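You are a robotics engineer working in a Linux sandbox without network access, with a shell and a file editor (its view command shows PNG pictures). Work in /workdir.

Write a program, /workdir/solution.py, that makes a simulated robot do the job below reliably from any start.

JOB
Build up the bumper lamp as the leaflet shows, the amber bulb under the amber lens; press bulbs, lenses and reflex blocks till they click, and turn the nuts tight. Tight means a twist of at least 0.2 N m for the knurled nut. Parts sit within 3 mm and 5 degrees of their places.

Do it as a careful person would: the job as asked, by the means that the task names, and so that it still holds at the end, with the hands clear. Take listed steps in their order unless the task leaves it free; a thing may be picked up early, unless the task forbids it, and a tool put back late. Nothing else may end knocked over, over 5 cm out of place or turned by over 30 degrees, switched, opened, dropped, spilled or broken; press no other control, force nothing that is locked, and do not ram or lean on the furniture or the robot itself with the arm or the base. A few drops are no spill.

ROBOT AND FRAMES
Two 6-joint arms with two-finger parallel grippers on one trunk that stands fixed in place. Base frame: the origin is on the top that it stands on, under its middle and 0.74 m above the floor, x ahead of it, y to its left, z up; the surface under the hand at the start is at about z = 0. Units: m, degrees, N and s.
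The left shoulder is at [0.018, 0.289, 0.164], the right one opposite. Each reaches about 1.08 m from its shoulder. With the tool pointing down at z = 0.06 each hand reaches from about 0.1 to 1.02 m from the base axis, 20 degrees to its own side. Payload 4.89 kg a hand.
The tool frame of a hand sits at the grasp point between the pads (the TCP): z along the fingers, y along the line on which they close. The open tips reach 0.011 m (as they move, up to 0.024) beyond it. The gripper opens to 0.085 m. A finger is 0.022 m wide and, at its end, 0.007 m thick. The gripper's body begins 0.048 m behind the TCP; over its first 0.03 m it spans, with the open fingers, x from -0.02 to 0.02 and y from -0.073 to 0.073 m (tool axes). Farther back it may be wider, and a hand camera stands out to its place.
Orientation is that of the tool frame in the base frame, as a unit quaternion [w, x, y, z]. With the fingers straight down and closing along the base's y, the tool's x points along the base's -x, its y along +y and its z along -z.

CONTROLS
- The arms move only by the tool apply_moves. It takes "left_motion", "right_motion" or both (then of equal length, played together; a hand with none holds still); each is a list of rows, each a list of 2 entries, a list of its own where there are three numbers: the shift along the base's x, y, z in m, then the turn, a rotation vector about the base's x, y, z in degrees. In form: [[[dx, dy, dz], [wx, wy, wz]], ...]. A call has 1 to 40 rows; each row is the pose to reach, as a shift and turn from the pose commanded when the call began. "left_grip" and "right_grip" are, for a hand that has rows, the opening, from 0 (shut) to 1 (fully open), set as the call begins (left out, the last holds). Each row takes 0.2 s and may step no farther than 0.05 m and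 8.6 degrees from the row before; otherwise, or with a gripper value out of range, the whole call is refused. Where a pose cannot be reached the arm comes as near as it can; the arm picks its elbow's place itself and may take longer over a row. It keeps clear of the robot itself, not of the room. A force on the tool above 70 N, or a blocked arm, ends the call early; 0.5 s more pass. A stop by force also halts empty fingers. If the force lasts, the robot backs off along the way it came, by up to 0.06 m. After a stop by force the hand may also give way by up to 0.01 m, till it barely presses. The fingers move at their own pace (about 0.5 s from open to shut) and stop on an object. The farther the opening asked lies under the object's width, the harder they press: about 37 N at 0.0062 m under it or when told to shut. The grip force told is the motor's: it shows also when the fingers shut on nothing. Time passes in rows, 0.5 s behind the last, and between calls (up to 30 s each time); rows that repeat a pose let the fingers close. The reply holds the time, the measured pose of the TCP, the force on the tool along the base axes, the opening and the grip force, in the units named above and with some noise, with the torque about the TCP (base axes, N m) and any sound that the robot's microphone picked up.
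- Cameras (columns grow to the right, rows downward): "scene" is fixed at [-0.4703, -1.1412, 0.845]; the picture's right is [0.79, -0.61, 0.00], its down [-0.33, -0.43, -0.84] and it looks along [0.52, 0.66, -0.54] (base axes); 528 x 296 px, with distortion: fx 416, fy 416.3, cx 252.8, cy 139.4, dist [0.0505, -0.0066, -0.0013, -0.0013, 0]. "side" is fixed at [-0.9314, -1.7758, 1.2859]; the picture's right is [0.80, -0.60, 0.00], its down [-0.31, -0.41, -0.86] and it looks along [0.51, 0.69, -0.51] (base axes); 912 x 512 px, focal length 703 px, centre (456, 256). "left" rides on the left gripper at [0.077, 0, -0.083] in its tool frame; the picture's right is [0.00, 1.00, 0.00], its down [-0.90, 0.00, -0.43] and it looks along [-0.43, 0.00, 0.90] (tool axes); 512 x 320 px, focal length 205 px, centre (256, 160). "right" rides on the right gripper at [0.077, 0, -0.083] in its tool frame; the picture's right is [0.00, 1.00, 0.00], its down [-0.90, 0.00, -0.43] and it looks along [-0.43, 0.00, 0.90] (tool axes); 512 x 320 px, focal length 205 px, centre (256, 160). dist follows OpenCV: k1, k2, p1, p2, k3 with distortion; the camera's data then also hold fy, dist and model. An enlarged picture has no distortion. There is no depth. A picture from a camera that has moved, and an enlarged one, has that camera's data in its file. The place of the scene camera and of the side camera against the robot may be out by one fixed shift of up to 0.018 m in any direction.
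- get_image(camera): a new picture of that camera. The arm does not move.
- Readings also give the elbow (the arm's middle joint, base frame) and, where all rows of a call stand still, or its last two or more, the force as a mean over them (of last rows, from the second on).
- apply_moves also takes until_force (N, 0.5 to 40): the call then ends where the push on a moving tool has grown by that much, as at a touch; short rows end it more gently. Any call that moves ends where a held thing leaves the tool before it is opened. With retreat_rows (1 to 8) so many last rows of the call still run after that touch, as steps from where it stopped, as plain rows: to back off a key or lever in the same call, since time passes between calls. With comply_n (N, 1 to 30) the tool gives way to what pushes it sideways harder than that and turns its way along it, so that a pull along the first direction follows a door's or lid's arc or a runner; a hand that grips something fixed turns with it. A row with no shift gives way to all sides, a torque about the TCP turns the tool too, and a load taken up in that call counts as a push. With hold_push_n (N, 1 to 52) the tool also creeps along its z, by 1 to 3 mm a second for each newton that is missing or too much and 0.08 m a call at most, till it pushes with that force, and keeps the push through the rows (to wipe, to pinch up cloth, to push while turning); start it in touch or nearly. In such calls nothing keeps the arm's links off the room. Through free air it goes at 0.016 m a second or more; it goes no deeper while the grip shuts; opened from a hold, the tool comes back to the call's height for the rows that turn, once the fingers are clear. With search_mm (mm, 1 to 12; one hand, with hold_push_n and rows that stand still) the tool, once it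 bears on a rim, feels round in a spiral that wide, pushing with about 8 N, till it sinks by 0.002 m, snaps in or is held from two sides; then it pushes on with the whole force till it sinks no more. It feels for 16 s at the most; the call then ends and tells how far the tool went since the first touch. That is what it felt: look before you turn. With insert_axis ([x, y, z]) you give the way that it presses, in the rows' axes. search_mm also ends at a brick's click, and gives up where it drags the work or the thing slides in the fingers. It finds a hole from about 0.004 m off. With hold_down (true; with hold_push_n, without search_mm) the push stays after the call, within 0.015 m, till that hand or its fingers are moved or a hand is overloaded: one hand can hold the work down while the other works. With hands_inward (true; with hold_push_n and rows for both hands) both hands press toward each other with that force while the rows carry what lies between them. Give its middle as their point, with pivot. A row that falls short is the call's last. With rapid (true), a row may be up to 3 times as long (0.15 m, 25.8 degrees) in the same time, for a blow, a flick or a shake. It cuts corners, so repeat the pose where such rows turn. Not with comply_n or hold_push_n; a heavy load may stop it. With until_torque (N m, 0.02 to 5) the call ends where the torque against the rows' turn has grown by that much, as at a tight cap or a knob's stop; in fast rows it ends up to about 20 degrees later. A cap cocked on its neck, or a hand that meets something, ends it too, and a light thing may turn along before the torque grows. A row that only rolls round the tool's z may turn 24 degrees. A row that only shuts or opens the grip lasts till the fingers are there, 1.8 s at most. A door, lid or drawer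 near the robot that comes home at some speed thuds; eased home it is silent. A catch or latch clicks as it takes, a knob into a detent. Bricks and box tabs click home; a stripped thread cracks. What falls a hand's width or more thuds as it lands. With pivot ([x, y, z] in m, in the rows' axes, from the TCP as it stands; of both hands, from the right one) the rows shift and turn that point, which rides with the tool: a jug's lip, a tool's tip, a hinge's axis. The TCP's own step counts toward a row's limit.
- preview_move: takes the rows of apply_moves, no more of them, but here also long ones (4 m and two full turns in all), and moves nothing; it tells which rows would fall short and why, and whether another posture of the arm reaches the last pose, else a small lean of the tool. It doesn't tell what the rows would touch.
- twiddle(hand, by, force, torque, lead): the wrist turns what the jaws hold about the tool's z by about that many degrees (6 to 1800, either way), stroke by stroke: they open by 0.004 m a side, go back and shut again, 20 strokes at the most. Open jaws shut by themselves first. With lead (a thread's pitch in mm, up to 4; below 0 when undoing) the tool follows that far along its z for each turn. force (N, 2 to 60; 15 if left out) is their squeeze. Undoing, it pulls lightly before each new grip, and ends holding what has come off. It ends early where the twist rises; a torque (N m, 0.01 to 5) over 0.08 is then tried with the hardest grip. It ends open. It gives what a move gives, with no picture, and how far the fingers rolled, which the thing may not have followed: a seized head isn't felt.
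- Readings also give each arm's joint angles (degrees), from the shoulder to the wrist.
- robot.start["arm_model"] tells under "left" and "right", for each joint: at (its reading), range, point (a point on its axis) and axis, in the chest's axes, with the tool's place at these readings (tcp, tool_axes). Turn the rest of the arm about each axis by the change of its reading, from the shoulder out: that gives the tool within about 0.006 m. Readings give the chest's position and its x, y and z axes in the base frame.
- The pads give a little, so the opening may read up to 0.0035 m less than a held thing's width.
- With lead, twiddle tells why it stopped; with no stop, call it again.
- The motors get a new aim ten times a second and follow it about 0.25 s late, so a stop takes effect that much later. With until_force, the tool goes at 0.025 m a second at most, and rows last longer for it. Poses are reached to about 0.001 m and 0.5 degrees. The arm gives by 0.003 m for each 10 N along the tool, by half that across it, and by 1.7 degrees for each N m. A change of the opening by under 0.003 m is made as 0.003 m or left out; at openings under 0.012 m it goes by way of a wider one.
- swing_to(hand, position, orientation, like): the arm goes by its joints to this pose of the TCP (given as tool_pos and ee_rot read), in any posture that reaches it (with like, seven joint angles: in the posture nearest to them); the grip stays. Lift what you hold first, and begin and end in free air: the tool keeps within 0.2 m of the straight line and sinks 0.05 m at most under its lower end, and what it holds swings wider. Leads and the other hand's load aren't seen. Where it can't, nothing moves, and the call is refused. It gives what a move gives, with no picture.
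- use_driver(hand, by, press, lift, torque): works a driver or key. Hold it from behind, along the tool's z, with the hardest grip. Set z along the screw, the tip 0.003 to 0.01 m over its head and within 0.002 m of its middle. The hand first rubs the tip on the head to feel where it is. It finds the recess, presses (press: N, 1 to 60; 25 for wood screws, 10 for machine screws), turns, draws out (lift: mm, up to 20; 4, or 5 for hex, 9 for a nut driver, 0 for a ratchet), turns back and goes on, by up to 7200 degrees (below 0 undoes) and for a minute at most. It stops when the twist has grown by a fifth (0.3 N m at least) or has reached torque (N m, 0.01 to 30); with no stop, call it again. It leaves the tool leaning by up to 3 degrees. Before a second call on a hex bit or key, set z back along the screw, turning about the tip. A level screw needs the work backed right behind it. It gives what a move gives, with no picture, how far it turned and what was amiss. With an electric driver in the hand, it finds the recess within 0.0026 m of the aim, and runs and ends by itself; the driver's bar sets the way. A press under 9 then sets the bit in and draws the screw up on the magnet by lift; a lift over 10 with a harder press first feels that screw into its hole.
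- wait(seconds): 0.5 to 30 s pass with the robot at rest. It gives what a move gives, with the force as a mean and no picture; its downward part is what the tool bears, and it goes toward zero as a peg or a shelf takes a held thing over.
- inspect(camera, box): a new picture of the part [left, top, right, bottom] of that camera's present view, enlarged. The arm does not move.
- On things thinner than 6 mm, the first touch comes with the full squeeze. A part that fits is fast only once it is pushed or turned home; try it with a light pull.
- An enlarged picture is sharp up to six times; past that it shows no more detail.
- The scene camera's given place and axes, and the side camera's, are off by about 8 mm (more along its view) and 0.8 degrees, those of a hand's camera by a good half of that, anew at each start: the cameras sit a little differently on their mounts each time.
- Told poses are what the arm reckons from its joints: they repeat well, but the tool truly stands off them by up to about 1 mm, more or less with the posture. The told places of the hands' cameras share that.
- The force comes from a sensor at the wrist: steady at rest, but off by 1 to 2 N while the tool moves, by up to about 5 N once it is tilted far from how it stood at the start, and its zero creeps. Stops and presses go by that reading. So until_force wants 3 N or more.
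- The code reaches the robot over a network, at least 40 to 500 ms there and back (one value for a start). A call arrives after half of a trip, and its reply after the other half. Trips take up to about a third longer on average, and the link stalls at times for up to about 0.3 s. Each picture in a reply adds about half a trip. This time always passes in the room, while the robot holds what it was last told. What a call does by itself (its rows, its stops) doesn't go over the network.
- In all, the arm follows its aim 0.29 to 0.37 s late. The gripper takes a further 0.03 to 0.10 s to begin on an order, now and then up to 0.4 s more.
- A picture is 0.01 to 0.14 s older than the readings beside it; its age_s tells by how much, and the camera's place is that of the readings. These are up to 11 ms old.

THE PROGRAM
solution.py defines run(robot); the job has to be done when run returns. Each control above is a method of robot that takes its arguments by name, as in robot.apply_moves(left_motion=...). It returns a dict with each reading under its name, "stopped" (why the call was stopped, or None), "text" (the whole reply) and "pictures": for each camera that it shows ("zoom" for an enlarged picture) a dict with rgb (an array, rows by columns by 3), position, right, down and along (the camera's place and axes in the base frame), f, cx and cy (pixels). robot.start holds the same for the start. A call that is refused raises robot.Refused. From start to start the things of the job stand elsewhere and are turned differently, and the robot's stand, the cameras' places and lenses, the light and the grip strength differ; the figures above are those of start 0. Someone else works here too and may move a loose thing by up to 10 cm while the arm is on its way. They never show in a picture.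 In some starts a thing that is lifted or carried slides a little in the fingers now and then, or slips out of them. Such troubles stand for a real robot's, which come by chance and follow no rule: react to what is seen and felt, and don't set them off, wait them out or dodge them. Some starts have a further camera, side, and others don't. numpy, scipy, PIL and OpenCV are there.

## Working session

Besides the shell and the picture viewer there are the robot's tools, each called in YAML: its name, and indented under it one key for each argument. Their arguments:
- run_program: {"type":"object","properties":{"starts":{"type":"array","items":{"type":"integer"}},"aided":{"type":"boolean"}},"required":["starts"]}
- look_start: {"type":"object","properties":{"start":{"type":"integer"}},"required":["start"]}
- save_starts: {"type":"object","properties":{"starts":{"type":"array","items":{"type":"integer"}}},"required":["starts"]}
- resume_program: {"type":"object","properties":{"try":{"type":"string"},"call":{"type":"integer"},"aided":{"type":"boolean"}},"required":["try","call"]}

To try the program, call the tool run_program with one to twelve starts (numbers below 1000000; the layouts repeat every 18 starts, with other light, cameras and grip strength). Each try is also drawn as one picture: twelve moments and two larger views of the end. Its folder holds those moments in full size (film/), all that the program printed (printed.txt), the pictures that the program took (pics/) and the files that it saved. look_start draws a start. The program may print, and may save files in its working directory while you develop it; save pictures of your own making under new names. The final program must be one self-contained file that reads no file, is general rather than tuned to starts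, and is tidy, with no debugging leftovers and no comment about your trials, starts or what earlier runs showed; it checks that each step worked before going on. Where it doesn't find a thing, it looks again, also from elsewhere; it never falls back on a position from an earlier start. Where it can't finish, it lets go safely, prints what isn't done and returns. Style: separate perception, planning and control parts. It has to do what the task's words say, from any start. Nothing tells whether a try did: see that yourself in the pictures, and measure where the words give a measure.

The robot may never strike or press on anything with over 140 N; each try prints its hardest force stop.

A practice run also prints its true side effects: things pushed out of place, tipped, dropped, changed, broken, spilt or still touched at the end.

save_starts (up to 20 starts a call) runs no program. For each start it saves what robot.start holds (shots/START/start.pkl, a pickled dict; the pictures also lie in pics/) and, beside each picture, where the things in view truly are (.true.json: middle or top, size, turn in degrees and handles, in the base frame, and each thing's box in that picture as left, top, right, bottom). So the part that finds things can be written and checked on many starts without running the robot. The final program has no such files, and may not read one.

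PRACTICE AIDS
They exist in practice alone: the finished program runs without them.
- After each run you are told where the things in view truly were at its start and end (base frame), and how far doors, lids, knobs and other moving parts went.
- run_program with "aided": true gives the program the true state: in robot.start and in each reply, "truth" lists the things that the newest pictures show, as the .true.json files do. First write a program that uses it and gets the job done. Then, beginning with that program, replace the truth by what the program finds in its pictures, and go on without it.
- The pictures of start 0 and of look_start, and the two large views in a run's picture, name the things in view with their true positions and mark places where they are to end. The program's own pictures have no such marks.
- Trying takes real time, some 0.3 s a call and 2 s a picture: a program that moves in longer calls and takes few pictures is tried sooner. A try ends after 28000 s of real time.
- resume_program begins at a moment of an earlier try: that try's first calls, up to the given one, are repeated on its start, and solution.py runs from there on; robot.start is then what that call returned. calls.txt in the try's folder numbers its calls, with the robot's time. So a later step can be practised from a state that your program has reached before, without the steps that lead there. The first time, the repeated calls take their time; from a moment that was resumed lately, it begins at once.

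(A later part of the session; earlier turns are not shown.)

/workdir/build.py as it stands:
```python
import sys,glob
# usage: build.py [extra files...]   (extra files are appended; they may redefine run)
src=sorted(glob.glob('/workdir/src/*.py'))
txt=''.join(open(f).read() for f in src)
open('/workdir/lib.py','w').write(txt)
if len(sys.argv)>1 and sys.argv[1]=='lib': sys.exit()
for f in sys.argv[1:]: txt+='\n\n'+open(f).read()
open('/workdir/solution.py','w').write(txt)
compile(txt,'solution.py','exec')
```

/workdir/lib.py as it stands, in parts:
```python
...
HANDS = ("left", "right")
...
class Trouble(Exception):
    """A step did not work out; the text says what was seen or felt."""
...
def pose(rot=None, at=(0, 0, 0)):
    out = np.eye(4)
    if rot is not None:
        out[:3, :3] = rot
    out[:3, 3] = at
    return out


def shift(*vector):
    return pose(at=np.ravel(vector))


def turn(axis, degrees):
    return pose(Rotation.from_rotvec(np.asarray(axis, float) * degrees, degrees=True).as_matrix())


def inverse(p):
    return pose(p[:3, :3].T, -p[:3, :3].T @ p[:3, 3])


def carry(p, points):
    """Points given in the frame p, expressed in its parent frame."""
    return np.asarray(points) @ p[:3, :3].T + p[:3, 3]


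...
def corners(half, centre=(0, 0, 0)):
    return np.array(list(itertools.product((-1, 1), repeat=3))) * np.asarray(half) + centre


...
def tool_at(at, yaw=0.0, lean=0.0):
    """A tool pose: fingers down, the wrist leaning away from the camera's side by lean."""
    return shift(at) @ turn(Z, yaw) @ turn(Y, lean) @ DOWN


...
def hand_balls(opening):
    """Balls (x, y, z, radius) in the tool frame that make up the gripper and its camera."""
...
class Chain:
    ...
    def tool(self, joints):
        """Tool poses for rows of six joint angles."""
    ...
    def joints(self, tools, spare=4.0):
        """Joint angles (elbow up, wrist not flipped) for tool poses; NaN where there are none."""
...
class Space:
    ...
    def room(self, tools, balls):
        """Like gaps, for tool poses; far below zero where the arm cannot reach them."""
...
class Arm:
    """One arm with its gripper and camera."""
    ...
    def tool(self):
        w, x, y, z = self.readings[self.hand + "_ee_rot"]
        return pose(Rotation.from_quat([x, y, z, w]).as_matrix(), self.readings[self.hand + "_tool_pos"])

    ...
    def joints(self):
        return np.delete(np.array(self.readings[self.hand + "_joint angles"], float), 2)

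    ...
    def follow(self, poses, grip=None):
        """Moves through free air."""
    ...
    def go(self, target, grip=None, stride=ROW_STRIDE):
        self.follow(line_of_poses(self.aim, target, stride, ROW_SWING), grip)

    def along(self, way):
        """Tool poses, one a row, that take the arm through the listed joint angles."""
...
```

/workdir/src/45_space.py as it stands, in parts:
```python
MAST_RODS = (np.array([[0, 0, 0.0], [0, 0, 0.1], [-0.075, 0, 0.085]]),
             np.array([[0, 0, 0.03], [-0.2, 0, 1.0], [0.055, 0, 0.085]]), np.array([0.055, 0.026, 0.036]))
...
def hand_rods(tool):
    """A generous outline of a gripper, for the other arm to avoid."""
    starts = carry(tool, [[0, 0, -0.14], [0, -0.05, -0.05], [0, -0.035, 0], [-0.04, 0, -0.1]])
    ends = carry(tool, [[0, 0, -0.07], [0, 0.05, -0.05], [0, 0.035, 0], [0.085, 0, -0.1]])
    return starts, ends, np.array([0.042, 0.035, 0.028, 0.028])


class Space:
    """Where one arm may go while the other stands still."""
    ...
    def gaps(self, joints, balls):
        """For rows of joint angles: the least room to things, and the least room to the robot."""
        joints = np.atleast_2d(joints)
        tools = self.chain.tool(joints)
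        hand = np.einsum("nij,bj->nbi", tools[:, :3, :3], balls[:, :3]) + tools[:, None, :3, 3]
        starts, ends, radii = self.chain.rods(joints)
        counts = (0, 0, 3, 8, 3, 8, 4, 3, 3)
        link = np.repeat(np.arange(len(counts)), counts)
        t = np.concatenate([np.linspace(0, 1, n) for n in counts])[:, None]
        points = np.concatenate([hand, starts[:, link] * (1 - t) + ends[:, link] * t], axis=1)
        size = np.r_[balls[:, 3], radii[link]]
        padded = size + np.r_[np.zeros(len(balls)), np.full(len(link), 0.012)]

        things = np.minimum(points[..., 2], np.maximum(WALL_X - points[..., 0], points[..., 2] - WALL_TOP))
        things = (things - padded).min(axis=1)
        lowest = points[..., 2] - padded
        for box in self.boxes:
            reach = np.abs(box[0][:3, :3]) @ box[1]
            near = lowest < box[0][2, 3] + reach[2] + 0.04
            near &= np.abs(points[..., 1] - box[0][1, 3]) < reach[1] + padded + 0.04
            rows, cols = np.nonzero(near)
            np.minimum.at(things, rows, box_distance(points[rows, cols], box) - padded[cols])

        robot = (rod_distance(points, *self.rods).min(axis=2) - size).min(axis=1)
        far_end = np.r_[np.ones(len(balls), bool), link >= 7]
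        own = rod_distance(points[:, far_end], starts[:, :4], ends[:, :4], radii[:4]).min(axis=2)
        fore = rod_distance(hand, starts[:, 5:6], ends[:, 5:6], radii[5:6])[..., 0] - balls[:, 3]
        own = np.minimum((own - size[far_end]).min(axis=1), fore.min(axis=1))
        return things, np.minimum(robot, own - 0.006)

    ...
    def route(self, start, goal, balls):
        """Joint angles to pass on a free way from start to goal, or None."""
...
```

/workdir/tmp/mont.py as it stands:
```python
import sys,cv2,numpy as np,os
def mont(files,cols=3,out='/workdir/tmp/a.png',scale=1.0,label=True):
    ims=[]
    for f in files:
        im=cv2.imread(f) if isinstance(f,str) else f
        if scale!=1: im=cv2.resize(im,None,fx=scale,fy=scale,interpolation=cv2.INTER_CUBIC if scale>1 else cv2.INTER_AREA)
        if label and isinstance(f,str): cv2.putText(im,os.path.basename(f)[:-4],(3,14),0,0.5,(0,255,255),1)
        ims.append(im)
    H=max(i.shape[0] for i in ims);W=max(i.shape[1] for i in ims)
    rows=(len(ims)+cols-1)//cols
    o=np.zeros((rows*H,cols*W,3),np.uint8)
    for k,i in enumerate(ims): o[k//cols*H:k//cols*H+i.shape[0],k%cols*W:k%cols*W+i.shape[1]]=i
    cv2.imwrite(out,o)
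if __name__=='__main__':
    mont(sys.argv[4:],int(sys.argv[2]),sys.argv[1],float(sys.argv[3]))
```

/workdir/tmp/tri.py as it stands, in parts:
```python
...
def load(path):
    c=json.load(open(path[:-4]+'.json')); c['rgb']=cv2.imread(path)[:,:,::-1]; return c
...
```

```bash
cd /workdir; sed -i 's/np.minimum(robot, own - 0.006)/np.minimum(robot, own - 0.026)/' src/45_space.py
cat > src/20_picture.py <<'EOF'


# ======================================================================================
# Perception: pictures
# ======================================================================================

WIDE_FOCAL, WIDE_SIZE = 205.4, np.array([512, 320])
CAMERA_MOUNT = pose(Rotation.from_euler("xyz", [-25.5, 0, 90], degrees=True).as_matrix(), [0.0768, 0, -0.0836])


class Picture:
    """A picture from a hand's camera, with the robot's state at that moment."""

    def __init__(self, data, fix, hand, tool, opening, rods):
        self.rgb = np.asarray(data["rgb"])
        axes = Rotation.from_matrix(np.c_[data["right"], data["down"], data["along"]]).as_matrix()
        self.told = pose(axes, data["position"])
        self.pose = self.told @ fix
        self.f, self.centre = data["f"], np.array([data["cx"], data["cy"]]) - 0.5
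        self.hand, self.tool, self.opening, self.rods = hand, tool, opening, rods
        self.size = np.array(self.rgb.shape[1::-1])

    @property
    def eye(self):
        return self.pose[:3, 3]

    def project(self, points):
        local = (points - self.eye) @ self.pose[:3, :3]
        return local[..., :2] / np.maximum(local[..., 2:], 1e-3) * self.f + self.centre

    def rays(self, pixels):
        flat = (np.asarray(pixels, float) - self.centre) / self.f
        return np.concatenate([flat, np.ones_like(flat[..., :1])], axis=-1) @ self.pose[:3, :3].T

    def on_level(self, pixels, height):
        rays = self.rays(pixels)
        return self.eye + rays * (height - self.eye[2]) / rays[..., 2:]

    def holds(self, pixels, border=0):
        return np.all((pixels >= border) & (pixels <= self.size - 1 - border), axis=-1)

    def scale(self, point):
        """Pixels for each metre at that point."""
        return self.f / ((point - self.eye) @ self.pose[:3, 2])
EOF
cat > src/65_rig.py <<'EOF'


class Rig:
    """Both arms, the things known to be about, and the ways to move and look among them."""

    def __init__(self, robot):
        self.robot, self.readings = robot, dict(robot.start)
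        self.arms = {hand: Arm(robot, hand, self.readings) for hand in HANDS}
        self.boxes = {}

    def other(self, arm):
        return self.arms["left" if arm.hand == "right" else "right"]

    def space(self, arm, without=(), other_joints=None):
        other = self.other(arm)
        boxes = [box for name, group in self.boxes.items() if name not in without for box in group]
        return Space(arm.chain, other.chain, other.joints if other_joints is None else other_joints, boxes)

    def travel(self, arm, target, grip=None, load=None, without=()):
        """Takes the tool to a pose by a free way."""
        balls = hand_balls(max(arm.opening, grip or 0))
        if load is not None:
            balls = np.r_[balls, load]
        goal = arm.chain.joints(target)[0]
        way = None if np.isnan(goal[0]) else self.space(arm, without).route(arm.joints, goal, balls)
        if way is None:
            raise Trouble(f"no free way for the {arm.hand} arm")
        arm.follow(arm.along(way), grip)

    def picture(self, arm, around=None):
        """A picture from the arm's camera; enlarged to the points, if any are given."""
        if around is None:
            data = self.robot.get_image(camera=arm.hand)["pictures"][arm.hand]
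        else:
            local = carry(inverse(arm.tool @ CAMERA_MOUNT @ arm.camera_fix), around)
            pixels = local[:, :2] / np.maximum(local[:, 2:], 0.01) * WIDE_FOCAL + WIDE_SIZE / 2
            low, high = np.clip(pixels.min(axis=0), 0, WIDE_SIZE), np.clip(pixels.max(axis=0), 0, WIDE_SIZE)
            size = WIDE_SIZE * np.clip(np.max((high - low) / WIDE_SIZE), 1 / 6, 0.99)
            low = np.clip((low + high - size) / 2, 0, WIDE_SIZE - size)
            box = np.r_[low, low + size].round().astype(int).tolist()
            data = self.robot.inspect(camera=arm.hand, box=box)["pictures"]["zoom"]
        other = self.other(arm)
        groups = [[part[0] if part.ndim == 3 else part for part in a.chain.rods(a.joints)] for a in (arm, other)]
        rods = [np.concatenate(part) for part in zip(*groups, hand_rods(other.tool), MAST_RODS)]
        return Picture(data, arm.camera_fix, arm.hand, arm.tool, arm.opening, rods)
EOF
cat > exp/common.py <<'EOF'
def dump(obj,name):
    import pickle
    pickle.dump(obj,open(name,'wb'))
def pd(p):
    d=dict(p.__dict__); 
    return {k:d[k] for k in('rgb','told','pose','f','centre','hand','tool','opening','rods','size')}
EOF
cat > exp/survey.py <<'EOF'
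def run(robot):
    rig=Rig(robot); pics=[]
    for arm in rig.arms.values():
        t=arm.tool.copy(); t[2,3]=max(t[2,3],0.35); arm.go(t)
    rig.boxes['back']=[(shift(0.62,0,0.135),np.array([0.12,1.2,0.135]))]
    def m(arm,x,y,z,yaw,lean): s=arm.chain.mirror[1]; return tool_at([x,y*s,z],yaw*s,lean)
    rig.travel(rig.arms['right'],m(rig.arms['right'],0.3,0.8,0.35,40,0))
    for h in HANDS:
        arm=rig.arms[h]
        for v in ([0.42,0.14,0.34,0,28],[0.42,0.14,0.34,0,-5],[0.42,0.62,0.34,0,-5],[0.40,0.70,0.34,0,28],[0.16,0.80,0.32,80,28]):
            rig.travel(arm,m(arm,*v)); print(h,v,arm.joints); pics.append(pd(rig.picture(arm)))
    dump(pics,'survey.pkl')
EOF
python3 build.py exp/common.py exp/survey.py
```

```text
(no output)
```

run_program:
  starts: [0]

```text
start 0: the program ran to its end; ended at 39 s after 23 calls; force stops 0; side effects: none; picture: runs/008_start0/film.png
truly, at the start (base frame, m): chrome reflector middle [0.157, 0.263, 0.01], turned -166.0 degrees; chrome reflector middle [0.413, 0.12, 0.01], turned 53.0 degrees; lamp bezel middle [0.401, -0.132, 0.015], turned 93.0 degrees; amber bulb middle [0.123, 0.023, 0.01], turned -84.0 degrees; clear bulb middle [0.092, -0.191, 0.01], turned 85.0 degrees; clear bulb middle [0.397, 0.294, 0.01], turned -18.0 degrees; amber lamp lens middle [0.261, -0.672, 0.022], turned 151.0 degrees; red lamp lens middle [0.451, -0.424, 0.022], turned 88.0 degrees; white lamp lens middle [0.089, -0.272, 0.022], turned -62.0 degrees; red reflex block middle [0.493, -0.612, 0.013], turned 158.0 degrees; red reflex block middle [0.062, -0.575, 0.013], turned -34.0 degrees; knurled nut middle [0.29, -0.399, 0.008], turned 87.0 degrees; knurled nut middle [0.262, -0.556, 0.008], turned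 104.0 degrees; parts box middle [0.645, -0.67, 0.05], turned -86.0 degrees; leaflet middle [0.607, -0.153, 0.133], turned -87.0 degrees; spray can middle [0.665, 0.41, 0.1], turned -96.0 degrees
truly, at the end (base frame, m): chrome reflector middle [0.157, 0.263, 0.01], turned -166.0 degrees; chrome reflector middle [0.413, 0.12, 0.01], turned 53.0 degrees; lamp bezel middle [0.401, -0.132, 0.015], turned 93.0 degrees; amber bulb middle [0.123, 0.023, 0.01], turned -84.0 degrees; clear bulb middle [0.092, -0.191, 0.01], turned 85.0 degrees; clear bulb middle [0.397, 0.294, 0.01], turned -18.0 degrees; amber lamp lens middle [0.261, -0.672, 0.022], turned 151.0 degrees; red lamp lens middle [0.451, -0.424, 0.022], turned 88.0 degrees; white lamp lens middle [0.089, -0.272, 0.022], turned -62.0 degrees; red reflex block middle [0.493, -0.612, 0.013], turned 158.0 degrees; red reflex block middle [0.062, -0.575, 0.013], turned -34.0 degrees; knurled nut middle [0.29, -0.399, 0.008], turned 87.0 degrees; knurled nut middle [0.262, -0.556, 0.008], turned 104.0 degrees
left [0.42, 0.14, 0.34, 0, 28] [16.4  7.2 80.9 61.  82.2 14.6]
left [0.42, 0.14, 0.34, 0, -5] [ 21.8 -10.  101.3  96.1  91.8  21.7]
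left [0.42, 0.62, 0.34, 0, -5] [-50.6 -16.8 106.1  92.6  86.1 -50.3]
left [0.4, 0.7, 0.34, 0, 28] [-46.2   4.   85.9  69.8 109.7 -43. ]
left [0.16, 0.8, 0.32, 80, 28] [-91.7   1.   90.4  63.8  95.4 -10.3]
right [0.42, 0.14, 0.34, 0, 28] [16.7  7.3 80.7 60.9 82.5 14.7]
right [0.42, 0.14, 0.34, 0, -5] [ 21.7  -9.8 101.2  96.   91.7  21.6]
right [0.42, 0.62, 0.34, 0, -5] [-50.5 -16.5 105.9  92.3  86.1 -50.6]
right [0.4, 0.7, 0.34, 0, 28] [-46.2   4.   86.   69.9 109.9 -42.6]
right [0.16, 0.8, 0.32, 80, 28] [-91.5   0.9  90.3  63.9  95.6 -10.2]
```

```bash
cd /workdir; python3 - <<'EOF'
import sys,pickle; sys.path.insert(0,'/workdir/tmp')
from mont import mont
p=pickle.load(open('runs/008_start0/survey.pkl','rb'))
mont([x['rgb'][:,:,::-1].copy() for x in p],3)
EOF
```

```text
(no output)
```

View /workdir/tmp/a.png

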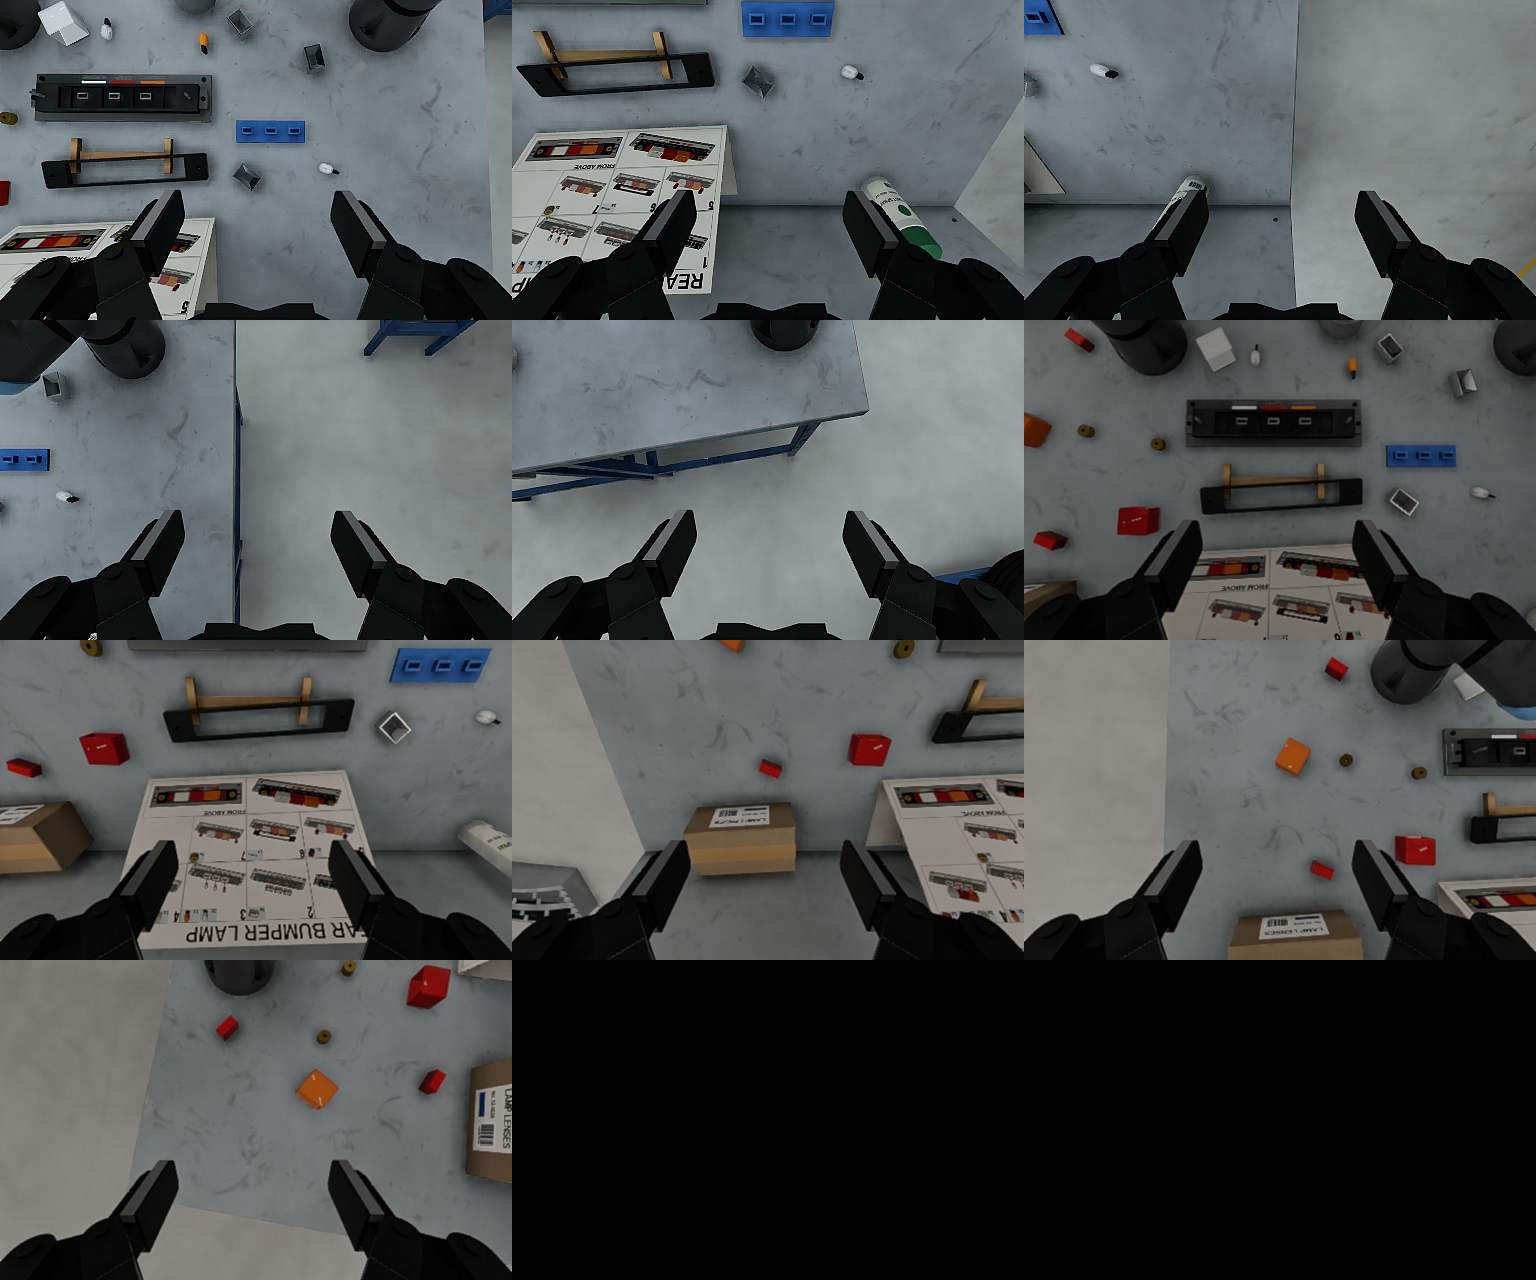

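```bash
cd /workdir; cat >> exp/common.py <<'EOF'
def view_pose(point,dist,yaw,pitch,off=8):
    t=tool_at([0,0,0],yaw,25.5-pitch-off); cam=t@CAMERA_MOUNT
    d=(cam@turn(X,off))[:3,2]
    return shift(np.array(point)-dist*d-cam[:3,3])@t
def begin(robot):
    rig=Rig(robot)
    for arm in rig.arms.values():
        t=arm.tool.copy(); t[2,3]=max(t[2,3],0.35); arm.go(t)
    rig.boxes['back']=[(shift(0.65,0,0.135),np.array([0.10,1.2,0.135]))]
    return rig
def park(rig,arm):
    s=arm.chain.mirror[1]; rig.travel(arm,tool_at([0.22,0.82*s,0.33],70*s,0))
EOF
cat > exp/close.py <<'EOF'
def run(robot):
    rig=begin(robot); pics=[]
    rig.boxes['low']=[(shift(0.3,0,0.0),np.array([0.5,1.2,0.062]))]
    def look(arm,name,pt,half,views):
        for dist,yaw,pitch in views:
            t=view_pose(pt,dist,yaw,pitch)
            g=rig.space(arm).room(t,hand_balls(0.085))
            if min(g[0][0],g[1][0])<0.003: print('skip',name,yaw,pitch); continue
            try: rig.travel(arm,t)
            except Trouble as e: print(name,e); continue
            p=pd(rig.picture(arm,corners(half,pt))); p['name']=name; pics.append(p)
    L,R=rig.arms['left'],rig.arms['right']
    park(rig,R)
    H=np.array([0.25,0.05,0.03])
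    hv=[(0.24,0,0),(0.22,0,30),(0.24,40,20),(0.24,-40,20),(0.26,-90,0),(0.24,-90,35),(0.24,90,35),(0.26,90,0),(0.22,0,-20),(0.24,-140,20),(0.24,140,25),(0.24,180,25)]
    look(L,'housing',H,[0.045,0.11,0.01],hv)
    pics.append(dict(pd(rig.picture(L)),name='housing_wide'))
    for e in(-1,1): look(L,'end',H+[0,0.13*e,0.01],[0.035,0.05,0.01],[(0.18,0,0),(0.18,0,40),(0.18,-90*e,40)])
    V=[(0.19,0,0),(0.2,0,45),(0.2,-70,45),(0.2,70,45),(0.2,-140,40),(0.2,140,40)]
    look(L,'amber bulb',[0.376,0.315,0.01],[0.022]*3,V)
    look(L,'clear bulb',[0.376,0.493,0.01],[0.022]*3,V)
    look(L,'clear bulb',[0.251,0.583,0.01],[0.022]*3,V)
    look(L,'reflector',[0.437,0.401,0.01],[0.03]*3,V)
    look(L,'stand',[0.315,0.37,0.01],[0.02]*3,V[:3])
    park(rig,L)
    look(R,'housing',H,[0.045,0.11,0.01],hv)
    look(R,'lens',[0.396,-0.271,0.022],[0.035]*3,V)
    look(R,'block',[0.296,-0.107,0.013],[0.025]*3,V)
    look(R,'nut',[0.192,-0.059,0.008],[0.015]*3,V)
    look(R,'bezel',[0.415,-0.031,0.012],[0.05,0.17,0.01],[(0.25,0,0),(0.25,0,35),(0.25,0,-25)])
    look(R,'bezel_end',[0.395,-0.17,0.012],[0.04,0.04,0.01],V)
    dump(pics,'close.pkl')
EOF
python3 build.py exp/common.py exp/close.py
```

```text
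(no output)
```

run_program:
  starts: [1]

```text
start 1: the program ran to its end; ended at 329 s after 149 calls; force stops 0; side effects: none; picture: runs/009_start1/film.png
truly, at the start (base frame, m): chrome reflector middle [0.133, 0.24, 0.01], turned 3.0 degrees; chrome reflector middle [0.437, 0.401, 0.01], turned 136.0 degrees; chrome reflector middle [0.179, 0.464, 0.01], turned 152.0 degrees; lamp bezel middle [0.415, -0.031, 0.012], turned 81.0 degrees; amber bulb middle [0.376, 0.315, 0.01], turned 174.0 degrees; clear bulb middle [0.251, 0.583, 0.01], turned -114.0 degrees; clear bulb middle [0.376, 0.493, 0.01], turned 22.0 degrees; amber lamp lens middle [0.281, -0.327, 0.022], turned 22.0 degrees; red lamp lens middle [0.088, 0.119, 0.022], turned -172.0 degrees; white lamp lens middle [0.396, -0.271, 0.022], turned 116.0 degrees; red reflex block middle [0.296, -0.107, 0.013], turned 64.0 degrees; red reflex block middle [0.183, -0.121, 0.013], turned 49.0 degrees; knurled nut middle [0.192, -0.059, 0.008], turned -108.0 degrees; knurled nut middle [0.092, -0.215, 0.008], turned 31.0 degrees; leaflet middle [0.592, 0.077, 0.133], turned -88.0 degrees; spray can middle [0.665, 0.71, 0.1], turned -96.0 degrees
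truly, at the end (base frame, m): chrome reflector middle [0.133, 0.24, 0.01], turned 3.0 degrees; chrome reflector middle [0.437, 0.401, 0.01], turned 136.0 degrees; chrome reflector middle [0.179, 0.464, 0.01], turned 152.0 degrees; lamp bezel middle [0.415, -0.031, 0.012], turned 81.0 degrees; amber bulb middle [0.376, 0.315, 0.01], turned 174.0 degrees; clear bulb middle [0.251, 0.583, 0.01], turned -114.0 degrees; clear bulb middle [0.376, 0.493, 0.01], turned 22.0 degrees; amber lamp lens middle [0.281, -0.327, 0.022], turned 22.0 degrees; red lamp lens middle [0.088, 0.119, 0.022], turned -172.0 degrees; white lamp lens middle [0.396, -0.271, 0.022], turned 116.0 degrees; red reflex block middle [0.296, -0.107, 0.013], turned 64.0 degrees; red reflex block middle [0.183, -0.121, 0.013], turned 49.0 degrees; knurled nut middle [0.192, -0.059, 0.008], turned -108.0 degrees; knurled nut middle [0.092, -0.215, 0.008], turned 31.0 degrees; parts box middle [0.645, -0.37, 0.05], turned -86.0 degrees; leaflet middle [0.592, 0.077, 0.133], turned -88.0 degrees
skip housing 140 25
skip amber bulb 0 45
skip clear bulb 0 45
skip clear bulb -140 40
skip clear bulb 0 45
skip clear bulb 70 45
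skip reflector 0 0
skip reflector 0 45
skip reflector -140 40
skip reflector 140 40
skip stand 0 45
skip stand -70 45
skip lens 0 0
skip block -140 40
skip nut 70 45
skip nut -140 40
skip bezel 0 0
skip bezel 0 -25
skip bezel_end 0 0
```

```bash
cd /workdir; python3 - <<'EOF'
import sys,pickle,cv2; sys.path.insert(0,'/workdir/tmp')
from mont import mont
p=pickle.load(open('runs/009_start1/close.pkl','rb'))
def im(i):
    a=p[i]['rgb'][:,:,::-1].copy(); cv2.putText(a,f"{i} {p[i]['name']}",(3,14),0,0.5,(0,255,255),1); return a
print([(i,x['name']) for i,x in enumerate(p)])
mont([im(i) for i,x in enumerate(p) if 'bulb' in x['name'] or x['name'] in('stand','reflector')],4,scale=0.85)
mont([im(i) for i,x in enumerate(p) if x['name'] in('lens','block','nut','bezel','bezel_end')],4,'tmp/b.png',scale=0.85)
EOF
```

```text
[(0, 'housing'), (1, 'housing'), (2, 'housing'), (3, 'housing'), (4, 'housing'), (5, 'housing'), (6, 'housing'), (7, 'housing'), (8, 'housing'), (9, 'housing'), (10, 'housing'), (11, 'housing_wide'), (12, 'end'), (13, 'end'), (14, 'end'), (15, 'end'), (16, 'end'), (17, 'end'), (18, 'amber bulb'), (19, 'amber bulb'), (20, 'amber bulb'), (21, 'amber bulb'), (22, 'amber bulb'), (23, 'clear bulb'), (24, 'clear bulb'), (25, 'clear bulb'), (26, 'clear bulb'), (27, 'clear bulb'), (28, 'clear bulb'), (29, 'clear bulb'), (30, 'clear bulb'), (31, 'reflector'), (32, 'reflector'), (33, 'stand'), (34, 'housing'), (35, 'housing'), (36, 'housing'), (37, 'housing'), (38, 'housing'), (39, 'housing'), (40, 'housing'), (41, 'housing'), (42, 'housing'), (43, 'housing'), (44, 'housing'), (45, 'housing'), (46, 'lens'), (47, 'lens'), (48, 'lens'), (49, 'lens'), (50, 'lens'), (51, 'block'), (52, 'block'), (53, 'block'), (54, 'block'), (55, 'block'), (56, 'nut'), (57, 'nut'), (58, 'nut'),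 (59, 'nut'), (60, 'bezel'), (61, 'bezel_end'), (62, 'bezel_end'), (63, 'bezel_end'), (64, 'bezel_end'), (65, 'bezel_end')]
```

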